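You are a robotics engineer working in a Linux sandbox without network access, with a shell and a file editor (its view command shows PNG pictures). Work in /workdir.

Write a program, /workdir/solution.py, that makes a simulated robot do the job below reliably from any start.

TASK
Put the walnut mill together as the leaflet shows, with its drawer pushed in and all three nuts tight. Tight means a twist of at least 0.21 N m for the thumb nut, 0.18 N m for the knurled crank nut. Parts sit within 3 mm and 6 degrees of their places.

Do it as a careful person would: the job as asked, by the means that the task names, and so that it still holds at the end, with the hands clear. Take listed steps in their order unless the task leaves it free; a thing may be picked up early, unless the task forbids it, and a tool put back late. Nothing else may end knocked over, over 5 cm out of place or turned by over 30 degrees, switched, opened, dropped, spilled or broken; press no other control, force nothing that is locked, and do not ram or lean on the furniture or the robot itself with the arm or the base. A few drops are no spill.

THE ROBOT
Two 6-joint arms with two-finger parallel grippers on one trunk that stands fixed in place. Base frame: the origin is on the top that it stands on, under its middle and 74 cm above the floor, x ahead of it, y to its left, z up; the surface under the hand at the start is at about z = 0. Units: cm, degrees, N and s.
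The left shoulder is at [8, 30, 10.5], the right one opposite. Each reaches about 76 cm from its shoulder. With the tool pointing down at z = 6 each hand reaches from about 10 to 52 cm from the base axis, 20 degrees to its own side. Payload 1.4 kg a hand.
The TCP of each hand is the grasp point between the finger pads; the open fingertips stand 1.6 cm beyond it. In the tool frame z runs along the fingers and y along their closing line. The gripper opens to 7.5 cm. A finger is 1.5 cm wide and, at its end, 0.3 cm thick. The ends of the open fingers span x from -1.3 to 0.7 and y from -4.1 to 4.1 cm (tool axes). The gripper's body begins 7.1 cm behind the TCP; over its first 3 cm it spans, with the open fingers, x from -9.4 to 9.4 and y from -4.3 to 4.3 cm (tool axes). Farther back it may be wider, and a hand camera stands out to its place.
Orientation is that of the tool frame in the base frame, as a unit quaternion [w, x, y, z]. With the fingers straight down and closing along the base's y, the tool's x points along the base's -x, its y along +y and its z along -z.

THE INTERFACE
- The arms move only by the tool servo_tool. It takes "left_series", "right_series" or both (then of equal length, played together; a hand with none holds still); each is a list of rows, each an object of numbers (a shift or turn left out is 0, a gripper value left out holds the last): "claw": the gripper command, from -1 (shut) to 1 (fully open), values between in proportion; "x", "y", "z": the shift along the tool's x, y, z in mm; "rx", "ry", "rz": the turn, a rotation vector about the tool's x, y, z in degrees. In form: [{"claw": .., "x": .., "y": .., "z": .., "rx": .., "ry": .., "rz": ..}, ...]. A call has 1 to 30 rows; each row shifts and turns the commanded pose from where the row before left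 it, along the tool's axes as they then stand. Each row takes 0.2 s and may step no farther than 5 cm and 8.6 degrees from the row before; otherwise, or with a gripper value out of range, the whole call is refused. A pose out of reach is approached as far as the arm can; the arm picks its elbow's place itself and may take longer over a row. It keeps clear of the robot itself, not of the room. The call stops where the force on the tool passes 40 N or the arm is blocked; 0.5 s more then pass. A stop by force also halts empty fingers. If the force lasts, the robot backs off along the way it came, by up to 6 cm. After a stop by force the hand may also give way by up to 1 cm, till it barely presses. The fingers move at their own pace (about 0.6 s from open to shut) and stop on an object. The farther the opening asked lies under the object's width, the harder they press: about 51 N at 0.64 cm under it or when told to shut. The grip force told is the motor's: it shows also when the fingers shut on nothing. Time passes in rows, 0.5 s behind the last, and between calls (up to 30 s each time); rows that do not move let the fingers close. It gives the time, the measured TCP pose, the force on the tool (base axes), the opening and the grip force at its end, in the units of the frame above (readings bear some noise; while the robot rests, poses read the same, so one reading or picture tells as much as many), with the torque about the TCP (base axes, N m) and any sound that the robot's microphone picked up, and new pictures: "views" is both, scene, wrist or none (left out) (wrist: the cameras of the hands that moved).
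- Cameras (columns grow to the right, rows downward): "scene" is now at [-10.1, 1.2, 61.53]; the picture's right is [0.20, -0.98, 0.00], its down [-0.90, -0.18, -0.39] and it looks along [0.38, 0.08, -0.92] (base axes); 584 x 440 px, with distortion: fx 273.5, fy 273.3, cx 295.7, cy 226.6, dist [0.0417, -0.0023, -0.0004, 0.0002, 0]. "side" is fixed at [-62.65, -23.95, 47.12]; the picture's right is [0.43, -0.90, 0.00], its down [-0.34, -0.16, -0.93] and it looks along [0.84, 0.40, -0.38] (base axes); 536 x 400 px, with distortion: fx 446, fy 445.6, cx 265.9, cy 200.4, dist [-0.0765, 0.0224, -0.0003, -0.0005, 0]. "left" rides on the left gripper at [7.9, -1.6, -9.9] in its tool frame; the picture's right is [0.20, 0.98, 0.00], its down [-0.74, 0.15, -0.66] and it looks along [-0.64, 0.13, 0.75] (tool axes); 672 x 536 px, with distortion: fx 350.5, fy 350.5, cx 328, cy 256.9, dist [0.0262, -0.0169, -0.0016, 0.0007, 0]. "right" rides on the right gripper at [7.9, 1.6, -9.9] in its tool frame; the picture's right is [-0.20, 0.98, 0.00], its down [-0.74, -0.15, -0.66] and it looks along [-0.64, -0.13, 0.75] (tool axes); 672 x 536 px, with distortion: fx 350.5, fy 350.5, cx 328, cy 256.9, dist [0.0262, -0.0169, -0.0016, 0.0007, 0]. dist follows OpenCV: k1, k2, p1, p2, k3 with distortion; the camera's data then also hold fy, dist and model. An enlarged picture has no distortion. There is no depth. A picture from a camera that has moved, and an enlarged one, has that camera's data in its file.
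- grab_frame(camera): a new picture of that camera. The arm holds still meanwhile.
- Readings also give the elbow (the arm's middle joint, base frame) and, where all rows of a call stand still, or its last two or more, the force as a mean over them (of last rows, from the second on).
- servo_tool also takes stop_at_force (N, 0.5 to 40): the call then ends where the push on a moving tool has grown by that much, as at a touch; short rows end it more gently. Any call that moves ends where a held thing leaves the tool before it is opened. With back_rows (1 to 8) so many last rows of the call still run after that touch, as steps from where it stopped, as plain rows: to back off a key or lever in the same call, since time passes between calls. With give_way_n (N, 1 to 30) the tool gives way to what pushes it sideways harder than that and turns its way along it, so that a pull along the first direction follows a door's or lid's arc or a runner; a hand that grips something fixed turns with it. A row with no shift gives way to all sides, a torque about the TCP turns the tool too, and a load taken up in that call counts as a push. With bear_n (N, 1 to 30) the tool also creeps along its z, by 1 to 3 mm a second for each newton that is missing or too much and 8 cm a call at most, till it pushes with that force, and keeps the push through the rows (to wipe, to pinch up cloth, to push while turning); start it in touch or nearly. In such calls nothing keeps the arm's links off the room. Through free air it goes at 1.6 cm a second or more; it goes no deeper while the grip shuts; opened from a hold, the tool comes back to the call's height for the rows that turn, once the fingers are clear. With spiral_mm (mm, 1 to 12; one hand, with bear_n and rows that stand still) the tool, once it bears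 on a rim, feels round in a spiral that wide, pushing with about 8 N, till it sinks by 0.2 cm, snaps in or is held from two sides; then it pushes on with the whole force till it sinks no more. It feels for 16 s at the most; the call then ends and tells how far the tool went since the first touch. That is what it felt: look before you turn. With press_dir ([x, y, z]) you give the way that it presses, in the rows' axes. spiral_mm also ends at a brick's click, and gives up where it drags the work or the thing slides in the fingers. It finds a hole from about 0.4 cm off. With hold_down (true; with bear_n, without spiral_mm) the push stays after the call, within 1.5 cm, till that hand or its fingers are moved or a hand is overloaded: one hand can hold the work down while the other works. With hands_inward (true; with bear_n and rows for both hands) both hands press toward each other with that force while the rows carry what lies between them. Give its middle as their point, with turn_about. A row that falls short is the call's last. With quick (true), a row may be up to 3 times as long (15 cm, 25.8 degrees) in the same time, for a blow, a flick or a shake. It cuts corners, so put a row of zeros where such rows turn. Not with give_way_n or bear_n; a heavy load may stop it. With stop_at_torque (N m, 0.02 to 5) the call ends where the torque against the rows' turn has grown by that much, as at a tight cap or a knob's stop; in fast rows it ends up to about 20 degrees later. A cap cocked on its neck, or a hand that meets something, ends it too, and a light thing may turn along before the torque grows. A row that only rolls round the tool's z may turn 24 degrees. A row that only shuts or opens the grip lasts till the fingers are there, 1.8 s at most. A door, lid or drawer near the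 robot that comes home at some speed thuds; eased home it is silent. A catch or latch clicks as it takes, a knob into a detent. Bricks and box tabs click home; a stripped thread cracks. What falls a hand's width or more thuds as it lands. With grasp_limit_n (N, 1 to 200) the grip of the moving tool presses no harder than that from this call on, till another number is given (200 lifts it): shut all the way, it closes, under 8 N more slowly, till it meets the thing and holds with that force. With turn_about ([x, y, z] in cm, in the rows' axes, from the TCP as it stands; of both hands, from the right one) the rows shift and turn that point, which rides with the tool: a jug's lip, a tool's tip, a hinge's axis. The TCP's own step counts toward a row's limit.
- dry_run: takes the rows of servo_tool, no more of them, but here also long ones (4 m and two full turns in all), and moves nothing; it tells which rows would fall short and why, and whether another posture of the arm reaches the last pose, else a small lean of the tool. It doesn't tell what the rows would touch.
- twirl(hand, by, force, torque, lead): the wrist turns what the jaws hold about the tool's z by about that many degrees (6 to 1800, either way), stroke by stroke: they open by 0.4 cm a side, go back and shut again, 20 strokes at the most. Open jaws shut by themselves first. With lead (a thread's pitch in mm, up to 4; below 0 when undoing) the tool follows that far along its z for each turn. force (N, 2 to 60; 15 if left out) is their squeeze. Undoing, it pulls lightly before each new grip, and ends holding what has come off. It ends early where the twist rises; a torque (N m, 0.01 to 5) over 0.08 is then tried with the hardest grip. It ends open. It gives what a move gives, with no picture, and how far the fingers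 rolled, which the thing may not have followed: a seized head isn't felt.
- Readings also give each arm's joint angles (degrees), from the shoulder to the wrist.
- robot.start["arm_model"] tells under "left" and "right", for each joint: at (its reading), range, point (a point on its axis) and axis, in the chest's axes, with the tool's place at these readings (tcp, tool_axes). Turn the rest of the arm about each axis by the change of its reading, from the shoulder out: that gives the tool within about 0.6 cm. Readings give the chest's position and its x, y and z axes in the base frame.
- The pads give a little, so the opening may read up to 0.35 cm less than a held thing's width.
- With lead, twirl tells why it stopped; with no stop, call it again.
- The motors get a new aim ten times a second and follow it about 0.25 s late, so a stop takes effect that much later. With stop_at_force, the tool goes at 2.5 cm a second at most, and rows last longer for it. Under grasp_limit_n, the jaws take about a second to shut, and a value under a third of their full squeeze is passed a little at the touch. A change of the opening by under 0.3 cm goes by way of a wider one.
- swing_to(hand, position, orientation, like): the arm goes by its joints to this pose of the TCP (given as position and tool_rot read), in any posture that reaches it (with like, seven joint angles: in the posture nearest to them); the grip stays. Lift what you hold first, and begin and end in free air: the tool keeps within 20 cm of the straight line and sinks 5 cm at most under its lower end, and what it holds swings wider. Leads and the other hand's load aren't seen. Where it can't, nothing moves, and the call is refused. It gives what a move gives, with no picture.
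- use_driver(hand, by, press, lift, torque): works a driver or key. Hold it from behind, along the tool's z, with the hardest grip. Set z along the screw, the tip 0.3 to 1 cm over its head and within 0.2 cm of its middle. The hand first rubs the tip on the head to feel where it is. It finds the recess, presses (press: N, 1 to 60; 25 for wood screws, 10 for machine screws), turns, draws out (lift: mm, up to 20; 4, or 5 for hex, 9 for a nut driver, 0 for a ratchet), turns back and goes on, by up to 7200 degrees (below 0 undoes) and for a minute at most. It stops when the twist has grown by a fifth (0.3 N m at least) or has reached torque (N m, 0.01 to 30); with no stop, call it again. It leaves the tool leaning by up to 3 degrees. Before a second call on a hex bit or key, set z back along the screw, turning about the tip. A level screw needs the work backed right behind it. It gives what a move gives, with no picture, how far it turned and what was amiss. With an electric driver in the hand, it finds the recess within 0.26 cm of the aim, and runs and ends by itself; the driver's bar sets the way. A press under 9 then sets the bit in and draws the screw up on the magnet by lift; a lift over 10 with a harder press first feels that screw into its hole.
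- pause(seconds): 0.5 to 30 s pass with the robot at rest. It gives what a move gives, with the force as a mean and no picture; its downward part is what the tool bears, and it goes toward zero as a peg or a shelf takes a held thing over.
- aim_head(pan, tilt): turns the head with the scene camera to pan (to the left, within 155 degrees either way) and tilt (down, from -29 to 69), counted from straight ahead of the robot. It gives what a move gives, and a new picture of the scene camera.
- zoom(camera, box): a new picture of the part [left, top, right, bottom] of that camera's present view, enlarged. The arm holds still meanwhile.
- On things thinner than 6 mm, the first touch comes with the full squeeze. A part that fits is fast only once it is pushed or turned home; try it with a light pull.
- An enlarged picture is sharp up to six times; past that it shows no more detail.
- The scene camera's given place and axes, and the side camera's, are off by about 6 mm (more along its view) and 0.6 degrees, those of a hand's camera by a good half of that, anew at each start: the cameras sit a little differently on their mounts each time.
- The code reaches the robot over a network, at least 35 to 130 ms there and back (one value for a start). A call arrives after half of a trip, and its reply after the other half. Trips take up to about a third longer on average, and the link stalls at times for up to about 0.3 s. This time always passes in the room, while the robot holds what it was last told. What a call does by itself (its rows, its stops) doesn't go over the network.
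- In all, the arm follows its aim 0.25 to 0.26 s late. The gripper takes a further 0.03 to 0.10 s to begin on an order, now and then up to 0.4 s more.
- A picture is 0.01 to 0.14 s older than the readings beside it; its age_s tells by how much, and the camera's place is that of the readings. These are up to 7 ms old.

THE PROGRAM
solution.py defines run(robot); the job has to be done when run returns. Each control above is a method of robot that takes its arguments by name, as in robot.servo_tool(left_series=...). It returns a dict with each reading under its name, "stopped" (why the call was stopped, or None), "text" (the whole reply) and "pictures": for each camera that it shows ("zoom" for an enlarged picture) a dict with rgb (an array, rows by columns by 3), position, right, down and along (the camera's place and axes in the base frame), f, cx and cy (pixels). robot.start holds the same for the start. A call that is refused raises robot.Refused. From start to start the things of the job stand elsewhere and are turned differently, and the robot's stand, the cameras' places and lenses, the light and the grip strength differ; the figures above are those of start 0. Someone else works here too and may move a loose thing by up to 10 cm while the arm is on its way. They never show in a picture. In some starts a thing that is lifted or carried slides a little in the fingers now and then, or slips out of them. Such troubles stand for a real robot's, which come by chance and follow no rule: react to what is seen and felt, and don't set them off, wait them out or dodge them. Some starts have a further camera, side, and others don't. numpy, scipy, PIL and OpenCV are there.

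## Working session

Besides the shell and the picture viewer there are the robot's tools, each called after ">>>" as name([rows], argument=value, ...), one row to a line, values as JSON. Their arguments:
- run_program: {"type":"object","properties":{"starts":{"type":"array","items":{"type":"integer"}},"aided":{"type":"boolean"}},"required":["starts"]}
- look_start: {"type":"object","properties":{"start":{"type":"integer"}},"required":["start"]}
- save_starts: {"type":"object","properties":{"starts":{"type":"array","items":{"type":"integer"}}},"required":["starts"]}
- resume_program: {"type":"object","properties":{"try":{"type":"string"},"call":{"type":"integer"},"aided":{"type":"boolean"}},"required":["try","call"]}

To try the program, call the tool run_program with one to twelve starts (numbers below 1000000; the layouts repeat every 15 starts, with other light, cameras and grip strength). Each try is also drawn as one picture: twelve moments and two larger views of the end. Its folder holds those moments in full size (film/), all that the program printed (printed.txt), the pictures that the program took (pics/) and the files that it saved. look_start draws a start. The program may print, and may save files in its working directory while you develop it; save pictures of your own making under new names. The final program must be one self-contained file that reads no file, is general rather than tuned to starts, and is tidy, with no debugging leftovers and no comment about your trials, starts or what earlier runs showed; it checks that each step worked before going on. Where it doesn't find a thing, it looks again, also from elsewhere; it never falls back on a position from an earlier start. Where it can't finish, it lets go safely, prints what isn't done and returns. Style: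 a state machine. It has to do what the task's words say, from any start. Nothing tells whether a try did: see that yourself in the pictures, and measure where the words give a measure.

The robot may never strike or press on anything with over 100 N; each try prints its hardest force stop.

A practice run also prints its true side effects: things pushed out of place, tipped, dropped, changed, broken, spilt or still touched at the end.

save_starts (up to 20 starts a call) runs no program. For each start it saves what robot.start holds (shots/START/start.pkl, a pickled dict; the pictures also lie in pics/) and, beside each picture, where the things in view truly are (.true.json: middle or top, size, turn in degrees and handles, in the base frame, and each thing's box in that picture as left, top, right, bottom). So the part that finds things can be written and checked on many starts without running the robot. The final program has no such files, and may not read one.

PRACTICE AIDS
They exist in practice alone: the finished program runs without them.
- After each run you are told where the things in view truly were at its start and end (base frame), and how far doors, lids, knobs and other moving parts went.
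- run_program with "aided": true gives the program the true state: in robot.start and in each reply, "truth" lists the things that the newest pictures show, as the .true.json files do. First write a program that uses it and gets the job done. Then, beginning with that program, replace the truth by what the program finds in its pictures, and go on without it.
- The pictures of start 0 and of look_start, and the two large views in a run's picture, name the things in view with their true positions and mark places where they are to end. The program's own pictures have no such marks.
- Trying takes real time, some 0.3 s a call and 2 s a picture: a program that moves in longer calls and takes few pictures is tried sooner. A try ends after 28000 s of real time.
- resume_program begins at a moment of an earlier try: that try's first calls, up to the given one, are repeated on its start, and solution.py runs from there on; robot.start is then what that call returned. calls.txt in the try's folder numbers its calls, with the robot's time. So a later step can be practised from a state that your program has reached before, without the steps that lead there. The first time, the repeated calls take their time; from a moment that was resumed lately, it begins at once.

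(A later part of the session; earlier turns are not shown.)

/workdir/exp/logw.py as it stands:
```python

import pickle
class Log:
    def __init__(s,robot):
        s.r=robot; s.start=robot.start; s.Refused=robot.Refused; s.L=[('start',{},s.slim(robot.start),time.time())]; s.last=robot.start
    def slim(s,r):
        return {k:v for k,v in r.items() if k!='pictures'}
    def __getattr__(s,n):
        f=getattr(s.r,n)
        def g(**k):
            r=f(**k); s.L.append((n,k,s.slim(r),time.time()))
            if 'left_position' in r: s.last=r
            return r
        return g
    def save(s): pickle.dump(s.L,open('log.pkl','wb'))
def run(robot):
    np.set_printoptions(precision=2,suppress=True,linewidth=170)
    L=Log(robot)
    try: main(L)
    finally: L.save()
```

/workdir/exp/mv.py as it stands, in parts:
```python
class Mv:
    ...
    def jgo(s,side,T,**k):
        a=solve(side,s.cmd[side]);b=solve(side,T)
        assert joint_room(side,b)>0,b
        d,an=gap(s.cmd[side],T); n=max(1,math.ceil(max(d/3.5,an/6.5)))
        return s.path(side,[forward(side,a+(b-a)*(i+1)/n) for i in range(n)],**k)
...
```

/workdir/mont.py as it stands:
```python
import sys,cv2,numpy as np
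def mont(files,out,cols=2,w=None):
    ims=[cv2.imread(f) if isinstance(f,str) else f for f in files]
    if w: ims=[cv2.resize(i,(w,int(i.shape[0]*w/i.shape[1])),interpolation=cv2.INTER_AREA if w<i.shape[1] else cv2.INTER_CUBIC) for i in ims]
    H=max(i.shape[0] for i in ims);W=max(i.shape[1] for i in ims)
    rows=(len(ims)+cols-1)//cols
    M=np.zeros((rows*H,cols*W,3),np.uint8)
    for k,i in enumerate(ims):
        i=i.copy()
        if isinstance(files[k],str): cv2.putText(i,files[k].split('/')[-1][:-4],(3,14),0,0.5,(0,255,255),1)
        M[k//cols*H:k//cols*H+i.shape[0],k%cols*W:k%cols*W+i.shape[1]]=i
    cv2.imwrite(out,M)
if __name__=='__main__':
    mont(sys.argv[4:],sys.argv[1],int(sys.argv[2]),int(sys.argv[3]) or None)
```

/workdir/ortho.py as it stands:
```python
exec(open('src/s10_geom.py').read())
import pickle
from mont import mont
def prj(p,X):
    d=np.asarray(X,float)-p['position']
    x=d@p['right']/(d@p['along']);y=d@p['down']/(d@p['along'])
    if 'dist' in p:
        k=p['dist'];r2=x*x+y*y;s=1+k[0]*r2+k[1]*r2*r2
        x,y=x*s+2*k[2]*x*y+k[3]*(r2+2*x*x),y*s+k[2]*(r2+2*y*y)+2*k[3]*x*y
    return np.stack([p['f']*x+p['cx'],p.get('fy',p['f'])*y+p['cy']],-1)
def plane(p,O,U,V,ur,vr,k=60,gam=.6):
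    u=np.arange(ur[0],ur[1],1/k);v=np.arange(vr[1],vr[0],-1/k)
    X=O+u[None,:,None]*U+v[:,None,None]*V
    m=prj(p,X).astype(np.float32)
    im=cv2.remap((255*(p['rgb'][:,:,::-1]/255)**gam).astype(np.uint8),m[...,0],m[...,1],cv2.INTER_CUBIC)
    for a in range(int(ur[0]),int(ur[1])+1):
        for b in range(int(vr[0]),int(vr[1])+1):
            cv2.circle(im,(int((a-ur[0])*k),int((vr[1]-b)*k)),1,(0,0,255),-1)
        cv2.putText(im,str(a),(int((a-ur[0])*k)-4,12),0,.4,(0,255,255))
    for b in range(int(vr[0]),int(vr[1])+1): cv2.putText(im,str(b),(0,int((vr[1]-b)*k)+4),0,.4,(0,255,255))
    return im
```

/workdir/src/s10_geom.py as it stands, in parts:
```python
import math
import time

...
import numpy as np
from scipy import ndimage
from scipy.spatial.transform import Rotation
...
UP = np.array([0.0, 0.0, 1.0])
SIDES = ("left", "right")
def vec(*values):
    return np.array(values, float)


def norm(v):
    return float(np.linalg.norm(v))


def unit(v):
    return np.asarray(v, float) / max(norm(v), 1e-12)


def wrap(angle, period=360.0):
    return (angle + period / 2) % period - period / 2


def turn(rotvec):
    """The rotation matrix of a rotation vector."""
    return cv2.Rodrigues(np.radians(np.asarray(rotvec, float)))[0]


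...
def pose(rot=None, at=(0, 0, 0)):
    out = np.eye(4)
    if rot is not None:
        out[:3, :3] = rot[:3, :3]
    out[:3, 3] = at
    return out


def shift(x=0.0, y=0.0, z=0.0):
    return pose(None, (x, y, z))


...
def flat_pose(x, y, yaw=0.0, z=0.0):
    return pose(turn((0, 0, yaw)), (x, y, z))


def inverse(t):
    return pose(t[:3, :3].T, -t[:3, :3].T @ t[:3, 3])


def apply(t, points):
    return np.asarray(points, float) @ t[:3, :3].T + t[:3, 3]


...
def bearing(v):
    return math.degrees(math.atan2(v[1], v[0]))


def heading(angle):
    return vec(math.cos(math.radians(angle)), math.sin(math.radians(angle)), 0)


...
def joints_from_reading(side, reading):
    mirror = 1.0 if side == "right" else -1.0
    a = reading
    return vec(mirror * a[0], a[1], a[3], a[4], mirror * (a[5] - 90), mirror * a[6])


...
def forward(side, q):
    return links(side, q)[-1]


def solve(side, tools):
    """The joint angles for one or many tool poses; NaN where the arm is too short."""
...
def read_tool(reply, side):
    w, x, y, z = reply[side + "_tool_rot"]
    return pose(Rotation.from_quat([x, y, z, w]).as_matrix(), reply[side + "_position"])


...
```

View /tmp/a.png

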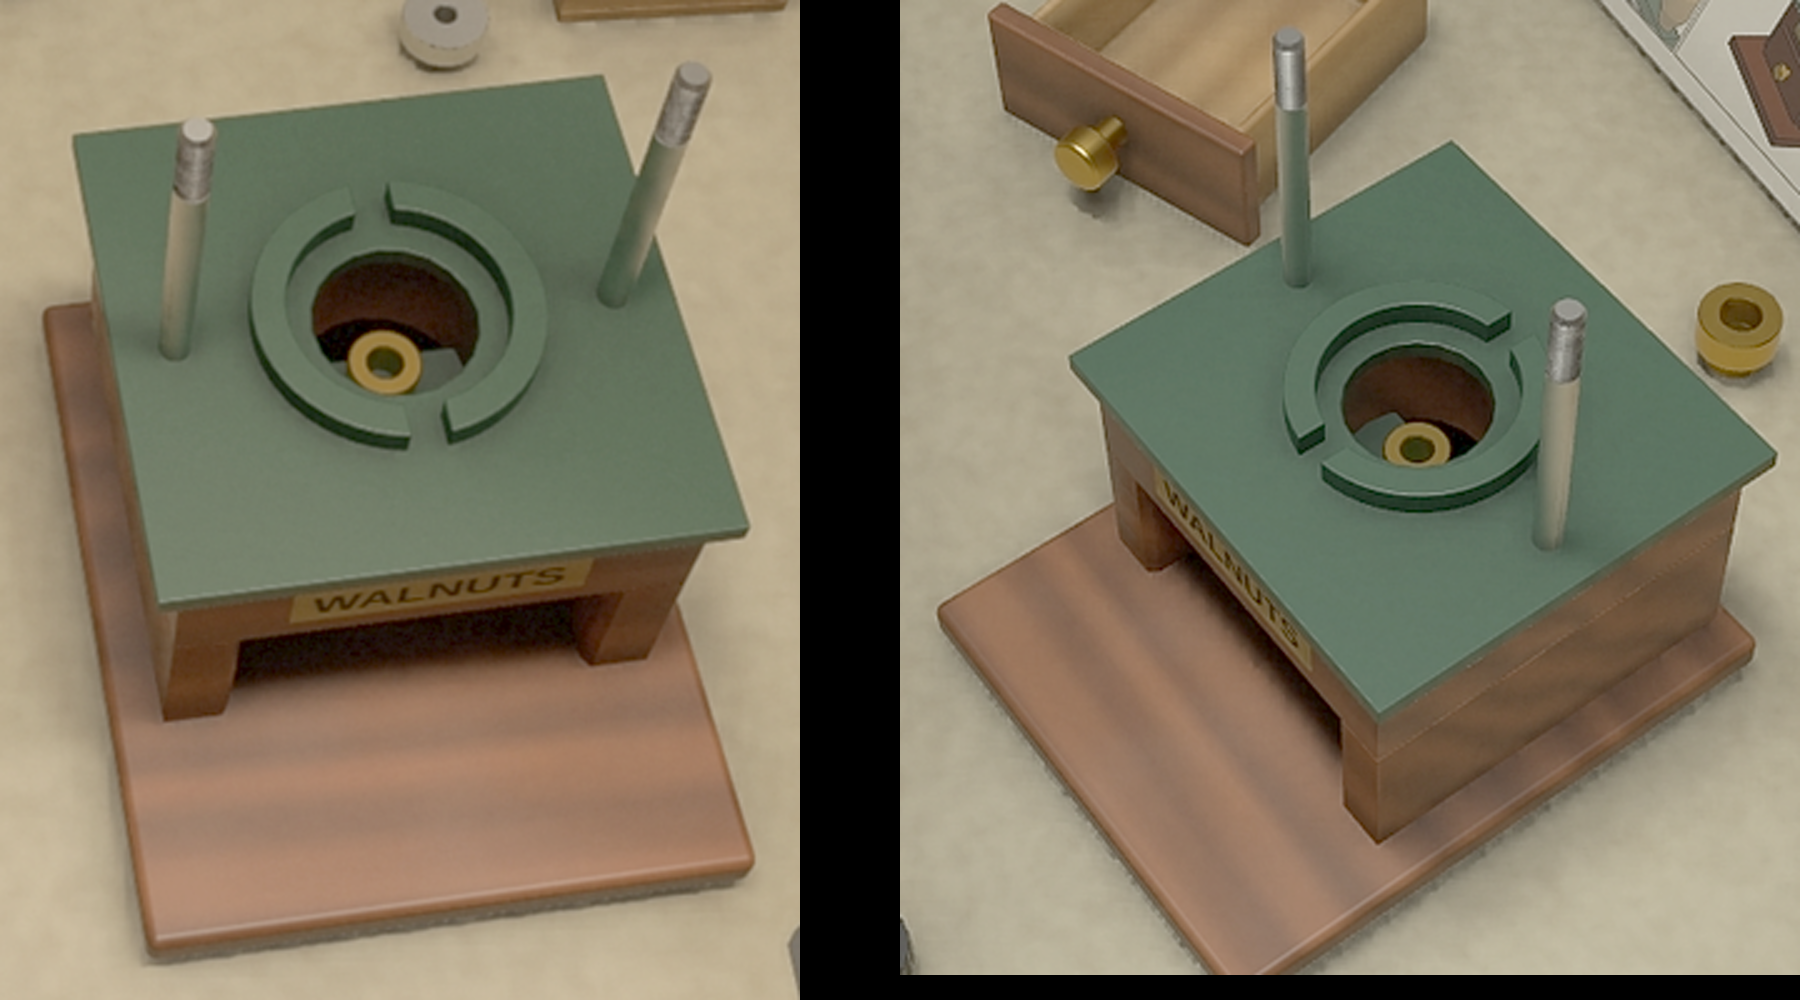

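```bash
cd /workdir && cat >> ortho.py <<'E'
import json
def load(f):
    p={k:(np.array(v) if isinstance(v,list) else v) for k,v in json.load(open(f+'.json')).items()}; p['rgb']=cv2.imread(f+'.png')[:,:,::-1].copy(); return p
E
python3 - <<'E'
exec(open('/workdir/ortho.py').read())
from scipy.optimize import least_squares
S=pickle.load(open('runs/008_start0/shots.pkl','rb'))
a=load('runs/003_start11/pics/008_zoom'); b=S[1][4]
A=lambda u,v:((u+.5)/2.5-.5+140,(v+.5)/2.5-.5+20)
B=lambda u,v:((u-900+.5)/2.5-.5+90,(v+.5)/2.5-.5+50)
N=dict(pw=6.8,pd=6.3,pz=10,px=5.2,bw=6.3,bd=5.8,fz=1.2,yc=-2,ow=4.5,oz=5.5,sz=7.5,cz=10.8,co=3.5,ci=2.7,nw=.5,tz=16.5)
obs=[('a','-pw,pd,pz',A(73,135)),('a','pw,pd,pz',A(604,74)),('a','pw,-pd,pz',A(748,523)),('a','-pw,-pd,pz',A(157,602)),
('a','-px,0,18.8',A(197,129)),('a','px,0,18.8',A(694,72)),('a','-px,0,pz',A(175,347)),('a','px,0,pz',A(612,295)),
('a','-bw,-bd,fz',A(166,720)),('a','-ow,-bd,fz',A(223,713)),('a','ow,-bd,fz',A(593,665)),('a','bw,-bd,fz',A(648,659)),('a','-ow,-bd,oz',A(238,641)),
('a','-7.5,yc-9,fz',A(145,946)),('a','7.5,yc-9,fz',A(757,858)),('a','-7.5,yc+9,fz',A(43,307)),('a','0,0,sz',A(384,361)),
('a','-nw,-co,cz',A(410,435)),('a','nw,-co,cz',A(450,430)),('a','nw,co,cz',A(387,182)),('a','nw,ci,cz',A(392,206)),('a','-nw,-ci,cz',A(403,407)),('a','-px,0,tz',A(189,190)),('a','px,0,tz',A(672,135)),
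('b','-pw,-pd,pz',B(1070,358)),('b','-pw,pd,pz',B(1452,141)),('b','pw,pd,pz',B(1778,455)),('b','pw,-pd,pz',B(1381,713)),
('b','-px,0,18.8',B(1289,38)),('b','px,0,18.8',B(1568,309)),('b','-px,0,pz',B(1297,277)),('b','px,0,pz',B(1548,539)),
('b','bw,-bd,fz',B(1379,843)),('b','ow,-bd,fz',B(1345,805)),('b','bw,bd,fz',B(1720,611)),('b','-ow,-bd,fz',B(1151,573)),
('b','-7.5,yc-9,fz',B(935,610)),('b','7.5,yc+9,fz',B(1757,641)),('b','0,0,sz',B(1417,448)),('b','nw,-co,cz',B(1322,465)),('b','-nw,-co,cz',B(1300,440)),('b','-nw,co,cz',B(1510,313)),('b','px,0,tz',B(1564,370))]
def res(x):
    d=dict(zip(N,x)); r=[]
    for k,(p,c,yaw) in enumerate(((a,(18.8,-11.2),-86),(b,(28.7,10),-131))):
        e=x[len(N)+6*k:][:6]
        T=flat_pose(*c,yaw)@pose(turn(e[3:]),e[:3])@shift(y=-d['yc'])
        r+=list(e/np.array([1,1,1,.6,.6,.6])*.3)
        for w,X,uv in obs:
            if w=='ab'[k]: r+=list(prj(p,apply(T,eval(X,d)))-uv)
    return r
s=least_squares(res,list(N.values())+[0]*12)
print(dict(zip(N,s.x.round(2).tolist())),s.x[len(N):].round(2),np.std(s.fun))
E
```

```text
{'pw': 6.86, 'pd': 6.42, 'pz': 9.67, 'px': 5.37, 'bw': 6.21, 'bd': 6.09, 'fz': 1.52, 'yc': -2.62, 'ow': 4.74, 'oz': 6.04, 'sz': 7.72, 'cz': 10.41, 'co': 3.46, 'ci': 2.74, 'nw': 0.48, 'tz': 16.52} [ 1.31  2.46 -0.18  1.17 -0.3  -0.28 -0.72  0.32 -0.95  0.08 -0.66 -0.14] 0.5349154625048231
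```

```bash
cd /workdir && cat > src/s20_shapes.py <<'E'


# ----------------------------------------------------------------------------
# Solid models: they give the edges to look for, what hides what, and clearances.
# ----------------------------------------------------------------------------

EDGE_STEP = 0.12


class Solid:
    """A primitive at a pose within its shape, less the primitives cut out of it."""

    def __init__(self, low, high, at, cuts, colour):
        self.low, self.high = np.asarray(low, float), np.asarray(high, float)
        self.at = np.eye(4) if at is None else at
        self.back = inverse(self.at)
        self.cuts, self.colour = cuts, colour

    def contains(self, points):
        inside = self.fills(apply(self.back, points))
        for cut in self.cuts:
            inside[inside] = ~cut.contains(points[inside])
        return inside

    def blocks(self, points, eye):
        """Which of the points this solid hides from the eye."""
        local = apply(self.back, points)
        ray = apply(self.back, eye) - local + 1e-9
        a, b = (self.low - local) / ray, (self.high - local) / ray
        enter = np.maximum(np.minimum(a, b).max(1), 0)
        leave = np.minimum(np.maximum(a, b).min(1), 1)
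        hit = leave > enter
        if hit.any():
            share = enter[hit, None] + (leave - enter)[hit, None] * np.linspace(0.01, 0.99, 24)
            hit[hit] = self.contains(points[hit, None] + share[..., None] * (eye - points[hit, None])).any(1)
        return hit

    def placed(self, points, tangents):
        points, tangents = np.vstack([np.zeros((0, 3))] + points), np.vstack([np.zeros((0, 3))] + tangents)
        return apply(self.at, points), tangents @ self.at[:3, :3].T

    def lines(self, pairs):
        points, tangents = [], []
        for a, b in pairs:
            n = max(1, round(norm(b - a) / EDGE_STEP))
            points.append(a + (b - a) * ((np.arange(n) + 0.5) / n)[:, None])
            tangents.append(np.tile(unit(b - a), (n, 1)))
        return self.placed(points, tangents)

    def outline(self, eye):
        return self.lines([])


class Prism(Solid):
    """The convex solid between two polygons whose corners correspond."""

    def __init__(self, first, second, at=None, cuts=(), colour=None):
        self.first, self.second = np.array(first, float), np.array(second, float)
        self.corners = np.vstack([self.first, self.second])
        self.planes = np.unique(ConvexHull(self.corners).equations.round(6), axis=0)
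        super().__init__(self.corners.min(0), self.corners.max(0), at, cuts, colour)

    def fills(self, local):
        return (local @ self.planes[:, :3].T < -self.planes[:, 3]).all(-1)

    def creases(self):
        a, b = self.first, self.second
        return self.lines([*zip(a, b), *zip(a, np.roll(a, 1, 0)), *zip(b, np.roll(b, 1, 0))])


def box(x, y, z, **more):
    """A box; each extent is a pair of bounds or a half width."""
    (x0, x1), (y0, y1), (z0, z1) = [e if isinstance(e, tuple) else (-e, e) for e in (x, y, z)]
    plan = [(x0, y0), (x1, y0), (x1, y1), (x0, y1)]
    return Prism([(*p, z0) for p in plan], [(*p, z1) for p in plan], **more)


class Lathe(Solid):
    """A solid of revolution about z, from (radius, height) pairs in rising order."""

    def __init__(self, *profile, at=None, cuts=(), colour=None):
        self.radii, self.heights = np.array(profile, float).T
        self.heights = self.heights + 1e-6 * np.arange(len(profile))
        r = self.radii.max()
        ring = np.array([heading(a) for a in range(0, 360, 20)])
        self.corners = np.vstack([ring * r + UP * z for r, z in profile])
        super().__init__((-r, -r, self.heights[0]), (r, r, self.heights[-1]), at, cuts, colour)

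    def fills(self, local):
        return np.hypot(local[..., 0], local[..., 1]) < np.interp(local[..., 2], self.heights, self.radii, 0, 0)

    def creases(self):
        points, tangents = [], []
        for r, z in zip(self.radii, self.heights):
            a = np.linspace(0, 2 * math.pi, max(12, round(2 * math.pi * r / EDGE_STEP)), endpoint=False)
            points.append(np.stack([r * np.cos(a), r * np.sin(a), z + 0 * a], 1))
            tangents.append(np.stack([-np.sin(a), np.cos(a), 0 * a], 1))
        return self.placed(points, tangents)

    def outline(self, eye):
        eye = apply(self.back, eye)
        pairs = []
        for r0, r1, z0, z1 in zip(self.radii, self.radii[1:], self.heights, self.heights[1:]):
            cosine = (r0 + (r1 - r0) * (eye[2] - z0) / (z1 - z0)) / max(norm(eye[:2]), 1e-6)
            if abs(cosine) < 1 and z1 - z0 > 0.15:
                for sign in (-1, 1):
                    way = heading(bearing(eye) + sign * math.degrees(math.acos(cosine)))
                    pairs.append((way * r0 + UP * z0, way * r1 + UP * z1))
        return self.lines(pairs)


class Shape:
    """A union of solids."""

    def __init__(self, *solids):
        self.solids = solids
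        self.corners = np.vstack([apply(s.at, s.corners) for s in solids])
        self.low, self.high = self.corners.min(0), self.corners.max(0)
        self.middle = (self.low + self.high) / 2
        self.radius = float(np.linalg.norm(self.corners - self.middle, axis=1).max())
        self.cell = min(0.3, self.radius / 20)

    def contains(self, points):
        return np.any([s.contains(points) for s in self.solids], 0)

    def on_surface(self, pieces, creased):
        """Of candidate edge points, those on the surface, with tangents and outward directions."""
        points, tangents = (np.vstack(column) for column in zip(*pieces))
        u = np.cross(tangents, (0.53, 0.31, 0.79))
        u /= np.linalg.norm(u, axis=1, keepdims=True)
        a = np.linspace(0, 2 * math.pi, 36 if creased else 8, endpoint=False)[:, None]
        around = u[:, None] * np.cos(a) + np.cross(tangents, u)[:, None] * np.sin(a)
        inside = self.contains(points[:, None] + 0.015 * around)
        share = inside.mean(1)
        keep = (share > 0.05) & (share < 0.95) & (abs(share - 0.5) > 0.04 if creased else True)
        out = -(around * inside[..., None]).sum(1)[keep]
        return points[keep], tangents[keep], out / (np.linalg.norm(out, axis=1, keepdims=True) + 1e-9)

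    @cached_property
    def creases(self):
        return self.on_surface([p.creases() for s in self.solids for p in (s, *s.cuts)], True)

    def edges(self, eye):
        outline = self.on_surface([s.outline(eye) for s in self.solids], False)
        return [np.vstack(pair) for pair in zip(self.creases, outline)]

    def blocks(self, points, eye):
        ray = points - eye
        share = np.clip(ray @ (self.middle - eye) / (ray ** 2).sum(1), 0, 1)
        open_ = np.flatnonzero(np.linalg.norm(eye + share[:, None] * ray - self.middle, axis=1) < self.radius)
        hidden = np.zeros(len(points), bool)
        for solid in self.solids:
            if len(open_):
                hit = solid.blocks(points[open_], eye)
                hidden[open_[hit]] = True
                open_ = open_[~hit]
        return hidden

    @cached_property
    def field(self):
        """The first grid point, the signed distances on the grid, and points on the skin."""
        half = np.ceil(((self.high - self.low) / 2 + 1.5) / self.cell)
        axes = [m + self.cell * np.arange(-n, n + 1) for m, n in zip(self.middle, half)]
        grid = np.stack(np.meshgrid(*axes, indexing="ij"), -1)
        inside = self.contains(grid)
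        depth = ndimage.distance_transform_edt(inside)
        signed = np.where(inside, 0.5 - depth, ndimage.distance_transform_edt(~inside) - 0.5) * self.cell
        skin = grid[depth == 1]
        skin = skin[np.argsort(-np.linalg.norm(skin - self.middle, axis=1))]
        first = np.unique(np.floor(skin / (self.radius / 3.2)), axis=0, return_index=True)[1]
        return grid[0, 0, 0].copy(), signed.astype(np.float32), skin[first]

    @property
    def skin(self):
        return self.field[2]

    def distance(self, points):
        origin, signed, _ = self.field
        index = (points - origin) / self.cell
        held = np.clip(index, 0, np.array(signed.shape) - 1)
        near = ndimage.map_coordinates(signed, held.T, order=1)
        return near + 0.8 * self.cell * np.linalg.norm(index - held, axis=1)
E
cat > src/s30_fit.py <<'E'


# ----------------------------------------------------------------------------
# Fitting the models' edges to pictures.
# ----------------------------------------------------------------------------

BINS = 12
RANDOM = np.random.default_rng(0)


class Frame:
    """A pose that hangs on a parent frame, or on the robot's base."""

    def __init__(self, local=None, parent=None):
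        self.local = np.eye(4) if local is None else local
        self.parent = parent

    @property
    def world(self):
        return self.local if self.parent is None else self.parent.world @ self.local

    @property
    def place(self):
        return self.world[:3, 3].copy()

    def hangs_on(self, other):
        return self is other or (self.parent is not None and self.parent.hangs_on(other))

    def put(self, world, parent=None):
        self.local = world.copy() if parent is None else inverse(parent.world) @ world
        self.parent = parent


class Body(Frame):
    def __init__(self, shape, local=None, parent=None):
        super().__init__(local, parent)
        self.shape = shape

    @property
    def middle(self):
        return apply(self.world, self.shape.middle)

    @property
    def corners(self):
        return apply(self.world, self.shape.corners)


class Picture:
    """A picture without distortion, taken from a camera frame (x right, y down, z along)."""

    def __init__(self, rgb, focal, centre, camera):
        self.rgb, self.focal, self.centre, self.camera = rgb, focal, np.asarray(centre, float), camera
        self.size = np.array(rgb.shape[1::-1])
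        self.masked = np.zeros(rgb.shape[:2], np.uint8)

    @cached_property
    def tones(self):
        level = max(float(np.percentile(self.rgb[::4, ::4, 1], 90)), 40.0)
        return cv2.GaussianBlur(np.sqrt(self.rgb.astype(np.float32) / level + 0.04), (0, 0), 0.8)

    @cached_property
    def edge_gaps(self):
        """At half size, for each direction of an edge's normal, the distance to the nearest such edge."""
        edges, angle = find_edges(cv2.pyrDown(self.tones))
        gaps = [cv2.distanceTransform((~(edges & (abs(wrap(angle - 180 * k / BINS, 180)) < 17))).astype(np.uint8),
                                      cv2.DIST_L2, 3) for k in range(BINS)]
        return np.minimum(2 * np.array(gaps), 500)

    def project(self, points):
        seen = apply(inverse(self.camera.world), points)
        depth = np.maximum(seen[..., 2:], 0.01)
        return seen[..., :2] / depth * self.focal + self.centre, depth[..., 0]

    def shows(self, pixels, border=3):
        inside = ((pixels > border) & (pixels < self.size - 1 - border)).all(-1)
        at = pixels[inside].round().astype(int)
        inside[inside] = self.masked[at[:, 1], at[:, 0]] == 0
        return inside


def find_edges(tones):
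    """Thin edges above the picture's own grain, and the direction of the gradient."""
    dx, dy = cv2.Sobel(tones, cv2.CV_32F, 1, 0) / 8, cv2.Sobel(tones, cv2.CV_32F, 0, 1) / 8
    xx, yy, xy = (dx * dx).mean(2), (dy * dy).mean(2), (dx * dy).mean(2)
    angle = 0.5 * np.arctan2(2 * xy, xx - yy)
    strength = np.sqrt(np.hypot(xx - yy, 2 * xy))
    floor = 10000 * float(np.clip(2.2 * np.percentile(strength[::2, ::2], 40), 0.004, 0.009))
    edges = cv2.Canny((10000 * strength * np.cos(angle)).astype(np.int16),
                      (10000 * strength * np.sin(angle)).astype(np.int16), floor, 2 * floor, L2gradient=True)
    return edges > 0, np.degrees(angle)


class Sight:
    """The edge points of one body that one picture should show."""

    def __init__(self, picture, body, occluders, most=420):
        self.picture, self.body = picture, body
        world, eye = body.world, picture.camera.place
        points, tangents, out = body.shape.edges(apply(inverse(world), eye))
        pixels, depth = picture.project(apply(world, points))
        length = np.linalg.norm(picture.project(apply(world, points + EDGE_STEP * tangents))[0] - pixels, axis=1)
        length = np.minimum(length, 40) * (picture.shows(pixels) & (depth > 2))
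        spacing = max(3.0, length.sum() / (2 * most))
        keep = np.flatnonzero(np.diff(np.floor(np.cumsum(length) / spacing), prepend=0))
        for other in [body] + [o for o in occluders if o is not body]:
            back = inverse(other.world)
            keep = keep[~other.shape.blocks(apply(back @ world, points[keep] + 0.04 * out[keep]), apply(back, eye))]
        self.points, self.tangents = points[keep], tangents[keep]
        self.matched = np.zeros(len(keep), bool)

    def linearise(self, loose):
        """Pixels, their derivatives by the loose frames' scaled twists, and pixels per cm."""
        points = apply(self.body.world, self.points)
        camera = self.picture.camera
        pixels, depth = self.picture.project(points)
        slope = (pixels - self.picture.centre) / self.picture.focal
        axes = camera.world[:3, :3].T
        scale = self.picture.focal / depth
        by_point = (axes[None, :2] - slope[..., None] * axes[2]) * scale[:, None, None]
        columns = []
        for frame, spread in loose.items():
            sign = int(self.body.hangs_on(frame)) - int(camera.hangs_on(frame))
            world = frame.world
            by_turn = np.radians(np.cross((points - world[:3, 3])[:, None], by_point))
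            columns.append(sign * np.concatenate([by_point @ world[:3, :3], by_turn @ world[:3, :3]], 2) * spread)
        return pixels, np.concatenate(columns, 2), scale

    def normals(self):
        world = self.body.world
        along = (self.picture.project(apply(world, self.points + 0.01 * self.tangents))[0]
                 - self.picture.project(apply(world, self.points))[0])
        along /= np.linalg.norm(along, axis=1, keepdims=True) + 1e-12
        return np.stack([-along[:, 1], along[:, 0]], 1)

    def probe(self, pixels, reach):
        """Notes the picture's edges across each model edge: their offsets and how marked they are."""
        self.origin, self.normal = pixels, self.normals()
        along = np.stack([self.normal[:, 1], -self.normal[:, 0]], 1)
        steps = np.arange(-reach - 2, reach + 3)
        line = pixels[:, None] + steps[:, None] * self.normal[:, None]
        profile = np.mean([cv2.remap(self.picture.tones, (line + k * along[:, None]).astype(np.float32), None,
                                     cv2.INTER_LINEAR, borderMode=cv2.BORDER_REPLICATE)
                           for k in (-3, -1.5, 0, 1.5, 3)], 0)
        slope = np.sqrt(((profile[:, 2:] - profile[:, :-2]) ** 2).mean(2)) / 2
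        before, here, after = slope[:, :-2], slope[:, 1:-1], slope[:, 2:]
        grain = float(np.clip(4 * np.percentile(slope, 35), 0.006, 0.02))
        marked = ((here > before) & (here >= after)) * here ** 3 / (here ** 3 + grain ** 3)
        marked *= (here / (here.max(1, keepdims=True) + 1e-9)) ** 0.4
        offset = steps[2:-2] + np.clip(0.5 * (after - before) / np.maximum(2 * here - before - after, 1e-9), -1, 1)
        best = np.argsort(-marked, axis=1)[:, :4]
        self.offset, self.marked = np.take_along_axis(offset, best, 1), np.take_along_axis(marked, best, 1)

    def match(self, pixels, width):
        """For each point, how far off the likeliest edge lies, and how likely it is."""
        miss = self.offset - ((pixels - self.origin) * self.normal).sum(1)[:, None]
        likely = self.marked * np.exp(-0.5 * (miss / width[:, None]) ** 2)
        pick = np.arange(len(miss)), likely.argmax(1)
        return miss[pick], likely[pick]


class Fit:
    """Moves loose frames until the bodies' edges lie on the pictures' edges.

    loose maps a frame to its six spreads: along and about its own axes.
    """

    def __init__(self, pairs, loose, occluders=()):
        self.pairs, self.occluders = pairs, occluders
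        self.loose = {frame: np.asarray(spread, float) for frame, spread in loose.items()}
        self.first = {frame: frame.local.copy() for frame in loose}
        self.state = np.zeros(6 * len(loose))
        self.look()

    def look(self):
        sights = [Sight(picture, body, self.occluders) for picture, body in self.pairs]
        self.sights = [s for s in sights if len(s.points) > 3]

    def set_state(self, state):
        self.state = state
        for (frame, spread), twist in zip(self.loose.items(), state.reshape(-1, 6)):
            frame.local = self.first[frame] @ pose(turn(twist[3:] * spread[3:]), twist[:3] * spread[:3])

    def undo(self):
        self.set_state(0 * self.state)

    def search(self, count=1500):
        """Anneals a cloud of guesses on the edge distances, then refines the best of them."""
        terms = []
        for sight in self.sights:
            pixels, slopes, _ = sight.linearise(self.loose)
            normal = sight.normals()
            bins = np.round(np.arctan2(normal[:, 1], normal[:, 0]) * BINS / math.pi).astype(int) % BINS
            some = slice(None, None, 1 + sum(len(s.points) for s in self.sights) // 220)
            terms.append((sight.picture.edge_gaps, pixels[some], slopes[some], bins[some]))
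        if not terms:
            return self
        slopes = np.concatenate([t[2] for t in terms]).reshape(-1, len(self.state))
        stiffness = 2 * slopes.T @ slopes / len(slopes)
        width = max(math.sqrt(np.trace(stiffness)) / 3.5, 3.0)
        cloud = RANDOM.normal(size=(2 * count, len(self.state))) * 1.2 - self.state
        cloud[0] = 0
        while True:
            score = -0.004 * ((cloud + self.state) ** 2 * (np.diag(stiffness) > 0)).sum(1)
            for gaps, pixels, slope, bins in terms:
                at = ((pixels + (cloud @ slope.reshape(-1, cloud.shape[1]).T).reshape(len(cloud), -1, 2)) / 2 + 0.5)
                column = np.clip(at[..., 0].astype(int), 0, gaps.shape[2] - 1)
                row = np.clip(at[..., 1].astype(int), 0, gaps.shape[1] - 1)
                score += (1 / (1 + (gaps[bins, row, column] / width) ** 2)).sum(1) * 2 / len(slopes)
            elite = cloud[np.argsort(-score)[:count // 15]]
            if width < 2.5:
                break
            width *= 0.7
            scatter = np.linalg.cholesky(np.linalg.inv(stiffness / (0.8 * width) ** 2 + 3 * np.eye(len(stiffness))))
            cloud = np.tile(elite, (15, 1))
            cloud[len(elite):] += RANDOM.normal(size=cloud[len(elite):].shape) @ scatter.T
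        self.set_state(self.state + elite[0])
        self.look()
        return self.refine()

    def refine(self, widths=(6.0, 3.0, 1.5)):
        for width in widths:
            for step in range(4):
                normal_matrix, pull = np.eye(len(self.state)), -self.state
                for sight in self.sights:
                    pixels, slopes, scale = sight.linearise(self.loose)
                    if step == 0:
                        sight.probe(pixels, int(2.5 * width) + 3)
                    miss, likely = sight.match(pixels, np.hypot(width * 0.85 ** step, 0.012 * scale))
                    sight.matched = likely > 0.3
                    weight = likely / (likely + 0.2) / (2 * np.hypot(0.6, 0.02 * scale)) ** 2
                    rows = np.einsum("nc,nck->nk", sight.normal, slopes)
                    normal_matrix = normal_matrix + rows.T @ (rows * weight[:, None])
                    pull = pull + rows.T @ (weight * miss)
                self.set_state(self.state + np.linalg.solve(normal_matrix, pull))
        return self

    def support(self, body=None, picture=None):
        """The share of the expected edge points that were found."""
        matched = [s.matched for s in self.sights if body in (None, s.body) and picture in (None, s.picture)]
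        return sum(m.sum() for m in matched) / (sum(len(m) for m in matched) + 5)
E
sed -i 's/^import time$/import time\nfrom functools import cached_property/; s/^from scipy import ndimage$/from scipy import fft, ndimage\nfrom scipy.spatial import ConvexHull/' src/s10_geom.py
cat > dev.py <<'E'
import glob,pickle,json,sys
for f in sorted(glob.glob('/workdir/src/s*.py')): exec(compile(open(f).read(),f,'exec'))
from mont import mont
from scipy.spatial import cKDTree
np.set_printoptions(precision=2,suppress=True,linewidth=170)
def load(f):
    p={k:(np.array(v) if isinstance(v,list) else v) for k,v in json.load(open(f+'.json')).items()}; p['rgb']=cv2.imread(f+'.png')[:,:,::-1].copy(); return p
def campose(p):
    u,_,v=np.linalg.svd(np.array([p['right'],p['down'],p['along']]).T); return pose(u@v,p['position'])
def mkpic(p,parent=None,frame=None):
    rgb=p['rgb']
    if 'dist' in p:
        K=np.array([[p['f'],0,p['cx']],[0,p['fy'],p['cy']],[0,0,1]]);K2=K.copy();K2[1,1]=p['f']
        rgb=cv2.undistort(rgb,K,np.array(p['dist']),None,K2)
    if frame is None:
        frame=Frame(); frame.put(campose(p),parent)
    P=Picture(rgb,p['f'],(p['cx'],p['cy']),frame)
    if 'dist' in p: P.masked[:6]=P.masked[-6:]=1; P.masked[:,:6]=P.masked[:,-6:]=1
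    return P
def draw(P,sights,k=1.5,txt=''):
    im=cv2.resize((255*(P.rgb[:,:,::-1]/255)**.6).astype(np.uint8),None,fx=k,fy=k,interpolation=cv2.INTER_CUBIC)
    for s in sights:
        if s.picture is not P: continue
        px=(P.project(apply(s.body.world,s.points))[0]+.5)*k-.5
        for (u,v),m in zip(np.clip(px,-9,9000),s.matched): cv2.circle(im,(int(u*8),int(v*8)),8,(0,255,0) if m else (0,0,255),-1,cv2.LINE_AA,3)
    cv2.putText(im,txt,(4,18),0,.6,(0,255,255),1,cv2.LINE_AA)
    return im
def calibrate(make,par,fits,bodies,iters=4,sig=.2,width=1.5,fixed=()):
    names=[n for n in par if n not in fixed]; p0=dict(par)
    for it in range(iters):
        sh=make(**par)
        for b in bodies: b.shape=sh
        alt=[make(**{**par,n:par[n]+.01}) for n in names]
        H=np.eye(len(names))/sig**2; g=-np.array([par[n]-p0[n] for n in names])/sig**2
        for F in fits:
            F.look(); F.refine((2*width,width))
            A=[];y=[];W=[]
            for s in F.sights:
                px,sl,sc=s.linearise(F.loose); s.probe(px,int(4*width)+3); miss,lk=s.match(px,np.hypot(width,.012*sc))
                rows=np.einsum("nc,nck->nk",s.normal,sl); J=np.zeros((len(px),len(names)))
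                if s.body in bodies:
                    eye=apply(inverse(s.body.world),s.picture.camera.place)
                    def at(shape):
                        P,T,_=shape.edges(eye)
                        d,i=cKDTree(np.c_[P,.3*T]).query(np.c_[s.points,.3*s.tangents],k=4)
                        D=P[i]-s.points[:,None]; Tm=T[i]+s.tangents[:,None]; Tm/=np.linalg.norm(Tm,axis=2,keepdims=True)+1e-9
                        D-=(D*Tm).sum(2,keepdims=True)*Tm
                        D=D[np.arange(len(D)),np.linalg.norm(D,axis=2).argmin(1)]
                        ok=np.linalg.norm(D,axis=1)<.03
                        return ((s.picture.project(apply(s.body.world,s.points+D))[0]-px)*s.normal).sum(1),ok
                    b0,ok0=at(sh)
                    for k,a in enumerate(alt):
                        b1,ok=at(a); J[:,k]=(b1-b0)/.01*ok*ok0
                A.append(np.c_[J,rows]);y.append(miss);W.append(lk/(lk+.2)/(2*np.hypot(.6,.02*sc))**2)
            if not A: continue
            A=np.vstack(A);y=np.concatenate(y);W=np.concatenate(W);n=len(names)
            N=A.T@(A*W[:,None]);b=A.T@(W*y); N[n:,n:]+=np.eye(len(N)-n); b[n:]-=F.state
            K=N[:n,n:]@np.linalg.inv(N[n:,n:]); H+=N[:n,:n]-K@N[n:,:n]; g+=b[:n]-K@b[n:]
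        d=np.linalg.solve(H,g)
        for n,v in zip(names,d): par[n]+=v
    sd=np.sqrt(np.diag(np.linalg.inv(H)))
    print(', '.join(f'{n}={par[n]:.3f}({s*1000:.0f})' for n,s in zip(names,sd)))
    return par
E
cat > /tmp/c1.py <<'E'
exec(open('/workdir/dev.py').read())
def make(pw,pd,pz,pt,px,bw,bd,fz,yc,ow,oz,sz,cz,co,ci,nw,pr,tr,hr,so,si,ph,tz):
    hole=Lathe((hr,5),(hr,11))
    return Shape(box(7.5,(yc-9,yc+9),(0,fz)),box(bw,bd,(fz,pt),cuts=[box(ow,(-7,5),(fz-.01,oz)),hole]),box(pw,pd,(pt,pz),cuts=[hole]),
      Lathe((co,pz),(co,cz),cuts=[Lathe((ci,pz),(ci,cz)),box(nw,4,(pz,cz+.001))]),Lathe((so,6.5),(so,sz),cuts=[Lathe((si,6.5),(si,sz))]),
      Lathe((hr+.1,pt),(hr+.1,pz),cuts=[Lathe((hr,pt),(hr,pz))]),
      *[Lathe((pr,pz),(pr,tz),(tr,tz),(tr,ph-.1),(tr-.1,ph),at=shift(s*px)) for s in (1,-1)])
par=dict(pw=6.86,pd=6.42,pz=9.67,pt=9.25,px=5.37,bw=6.3,bd=6.0,fz=1.5,yc=-2.6,ow=4.74,oz=6.04,sz=7.72,cz=10.41,co=3.46,ci=2.74,nw=.48,pr=.4,tr=.39,hr=2.0,so=.9,si=.45,ph=18.8,tz=16.5)
sh=make(**par)
S=pickle.load(open('runs/008_start0/shots.pkl','rb'))
B=Body(sh,flat_pose(28.7,10,-131)@shift(y=2.6))
fits=[];ims=[]
t0=time.time()
for i,s in enumerate(S):
    if s[0]!='base' or i==0: continue
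    if s[1]=='scene':
        P=mkpic(s[4]); F=Fit([(P,B)],{P.camera:[.5,.5,.8,.5,.5,.5]}).search()
    elif 'dist' in s[4]:
        T=Frame(read_tool(s[3],s[1])); P=mkpic(s[4],T); P.masked[330:]=1
        F=Fit([(P,B)],{T:[.8,.8,.8,3,3,3]}).search()
        F.pairs.append((mkpic(S[i+1][4],frame=P.camera),B)); F.look(); F.refine()
    else: continue
    print(i,s[1],round(F.support(),2),F.state*list(F.loose.values())[0],joints_from_reading(s[1],s[3][s[1]+'_joint angles']) if s[1]!='scene' else '')
    fits.append(F)
print(time.time()-t0)
calibrate(make,par,[F for F in fits if F.support()>.5],[B],fixed=('ph','tz'))
mont([draw(F.pairs[0][0],F.sights,1,'%.2f'%F.support()) for F in fits],'/tmp/a.png',5,400)
E
python3 /tmp/c1.py
```

```text
1 scene 0.76 [ 0.58  0.37 -1.29  0.15 -0.28  0.02] 
2 scene 0.73 [ 0.59  0.51 -1.02  0.3  -0.27  0.  ] 
5 left 0.81 [-0.94 -1.11 -0.37 -0.7  -3.7   2.57] [-41.2  -2.4  82.3  70.   -0.    0.3]
7 left 0.77 [-0.21 -1.19 -0.64  1.38 -3.05  1.45] [-46.3   1.6  77.5  76.9 -18.4 -35.7]
9 left 0.82 [ 0.16 -0.99 -0.85  1.99 -1.78  0.42] [-53.3   2.3  78.5  80.7 -36.  -60.8]
11 left 0.79 [-1.38 -0.68  0.09 -2.67 -2.48  3.84] [-36.3   2.   77.5  77.4  18.7  36. ]
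13 left 0.74 [-0.88  0.02 -0.64 -1.61 -2.34  5.42] [-29.4   2.4  78.5  80.7  36.2  61. ]
15 left 0.88 [-0.9  -1.09 -0.08 -0.7  -3.46  2.57] [-41.   19.1  57.1  83.4   0.5   0.4]
17 left 0.81 [-0.94 -1.13 -0.37 -0.66 -3.66  2.62] [-41.3  -2.2  82.4  69.7   0.2   0.3]
19 left 0.78 [-0.95 -1.14 -0.54 -0.45 -3.6   2.75] [-41.5 -26.6 106.6  65.1   0.2  -0.1]
21 left 0.67 [-0.85 -1.05 -0.49 -0.26 -3.53  2.95] [-41.1 -39.5 135.4  49.1   0.3   0.1]
23 left 0.77 [-0.93 -1.22 -0.54 -0.36 -3.67  2.9 ] [-41.5 -27.  107.2  64.8  -0.1  -0.3]
25 left 0.71 [-1.33 -1.07 -0.18 -0.88 -1.06  0.37] [-41.8 -20.9 106.8  44.1  -0.2  -0.9]
27 right 0.79 [ 0.92 -0.54 -0.17  0.59  1.45 -3.53] [57.9 24.5 51.3 68.8  0.   0. ]
29 right 0.85 [ 0.93 -0.24 -0.18 -0.02  1.65 -3.22] [ 53.8  30.5  41.2  77.7 -18.8 -28.8]
31 right 0.79 [ 0.8  -0.49  0.03  0.86  1.06 -4.06] [62.  30.9 41.6 77.8 18.5 28.5]
33 right 0.72 [ 0.84 -0.41 -0.19  0.43  1.49 -3.57] [58.1 13.4 68.7 73.1  0.4  0.3]
35 right 0.66 [ 0.97 -0.53 -0.09  0.41  1.39 -3.56] [ 57.9  -7.9 115.3  42.9   0.    0.1]
37 right 0.74 [ 0.9  -0.46 -0.21  0.48  1.33 -3.49] [57.7  9.3 70.1 70.4 -0.2 -0.2]
2.2407431602478027
pw=6.873(5), pd=6.473(5), pz=9.632(6), pt=9.059(9), px=5.381(3), bw=6.262(12), bd=6.038(13), fz=1.298(13), yc=-2.544(11), ow=4.610(21), oz=6.040(200), sz=7.613(28), cz=10.425(6), co=3.517(3), ci=2.715(3), nw=0.490(4), pr=0.404(1), tr=0.396(1), hr=2.014(4), so=0.869(22), si=0.430(25)
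```

View /tmp/a.png

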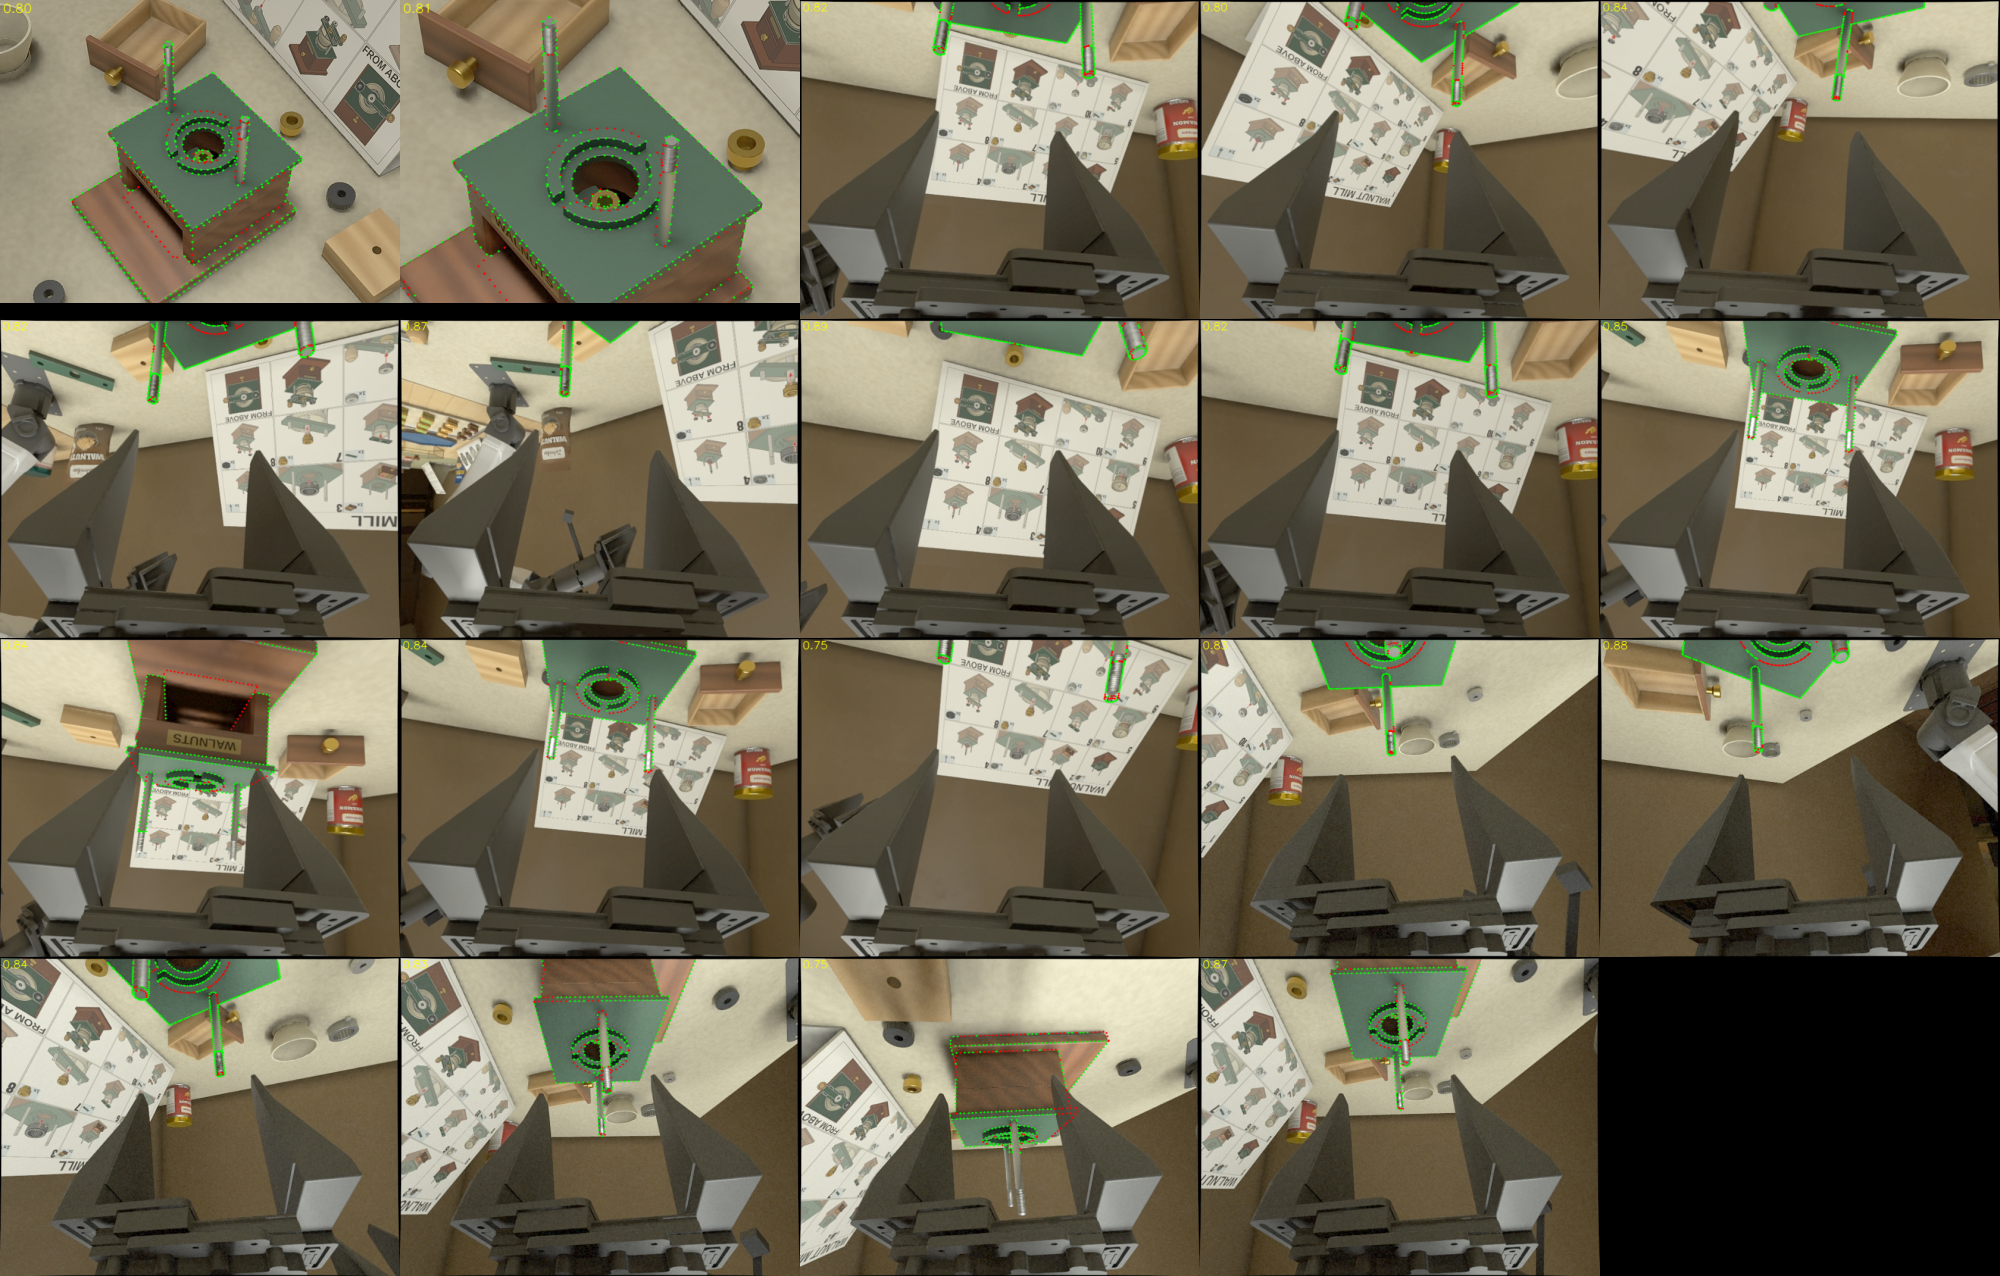

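```bash
cd /workdir && cat > exp/e4.py <<'E'
def main(R):
    out=[]
    for s in SIDES:
        out.append(('fingers',s,R.slim(R.last),R.zoom(camera=s,box=[168,120,504,388])['pictures']['zoom']))
    M=Mv(R)
    for s in SIDES:
        q=solve(s,M.cmd[s]); M.jgo(s,forward(s,vec(q[0],-35,100,55,0,0)))
    p=R.aim_head(pan=0,tilt=60)['pictures']['scene']
    out.append(('whole','scene',R.slim(R.last),p))
    H,W=p['rgb'].shape[:2]
    xs=np.linspace(max(0,p['cx']-1.05*p['f']),min(W,p['cx']+1.05*p['f']),4); ys=np.linspace(max(0,p['cy']-.7*p['f']),min(H,p['cy']+.8*p['f']),4)
    for i in range(3):
        for j in range(3):
            b=[int(max(0,xs[j]-3)),int(max(0,ys[i]-3)),int(min(W,xs[j+1]+3)),int(min(H,ys[i+1]+3))]
            out.append(('tile','scene',R.slim(R.last),R.zoom(camera='scene',box=b)['pictures']['zoom']))
    pickle.dump(out,open('shots.pkl','wb'))
    print(round(time.time()-R.L[0][3]),round(R.L[0][3]%1000))
E
cat src/s10_geom.py exp/logw.py exp/mv.py exp/e4.py > solution.py
```

```text
(no output)
```

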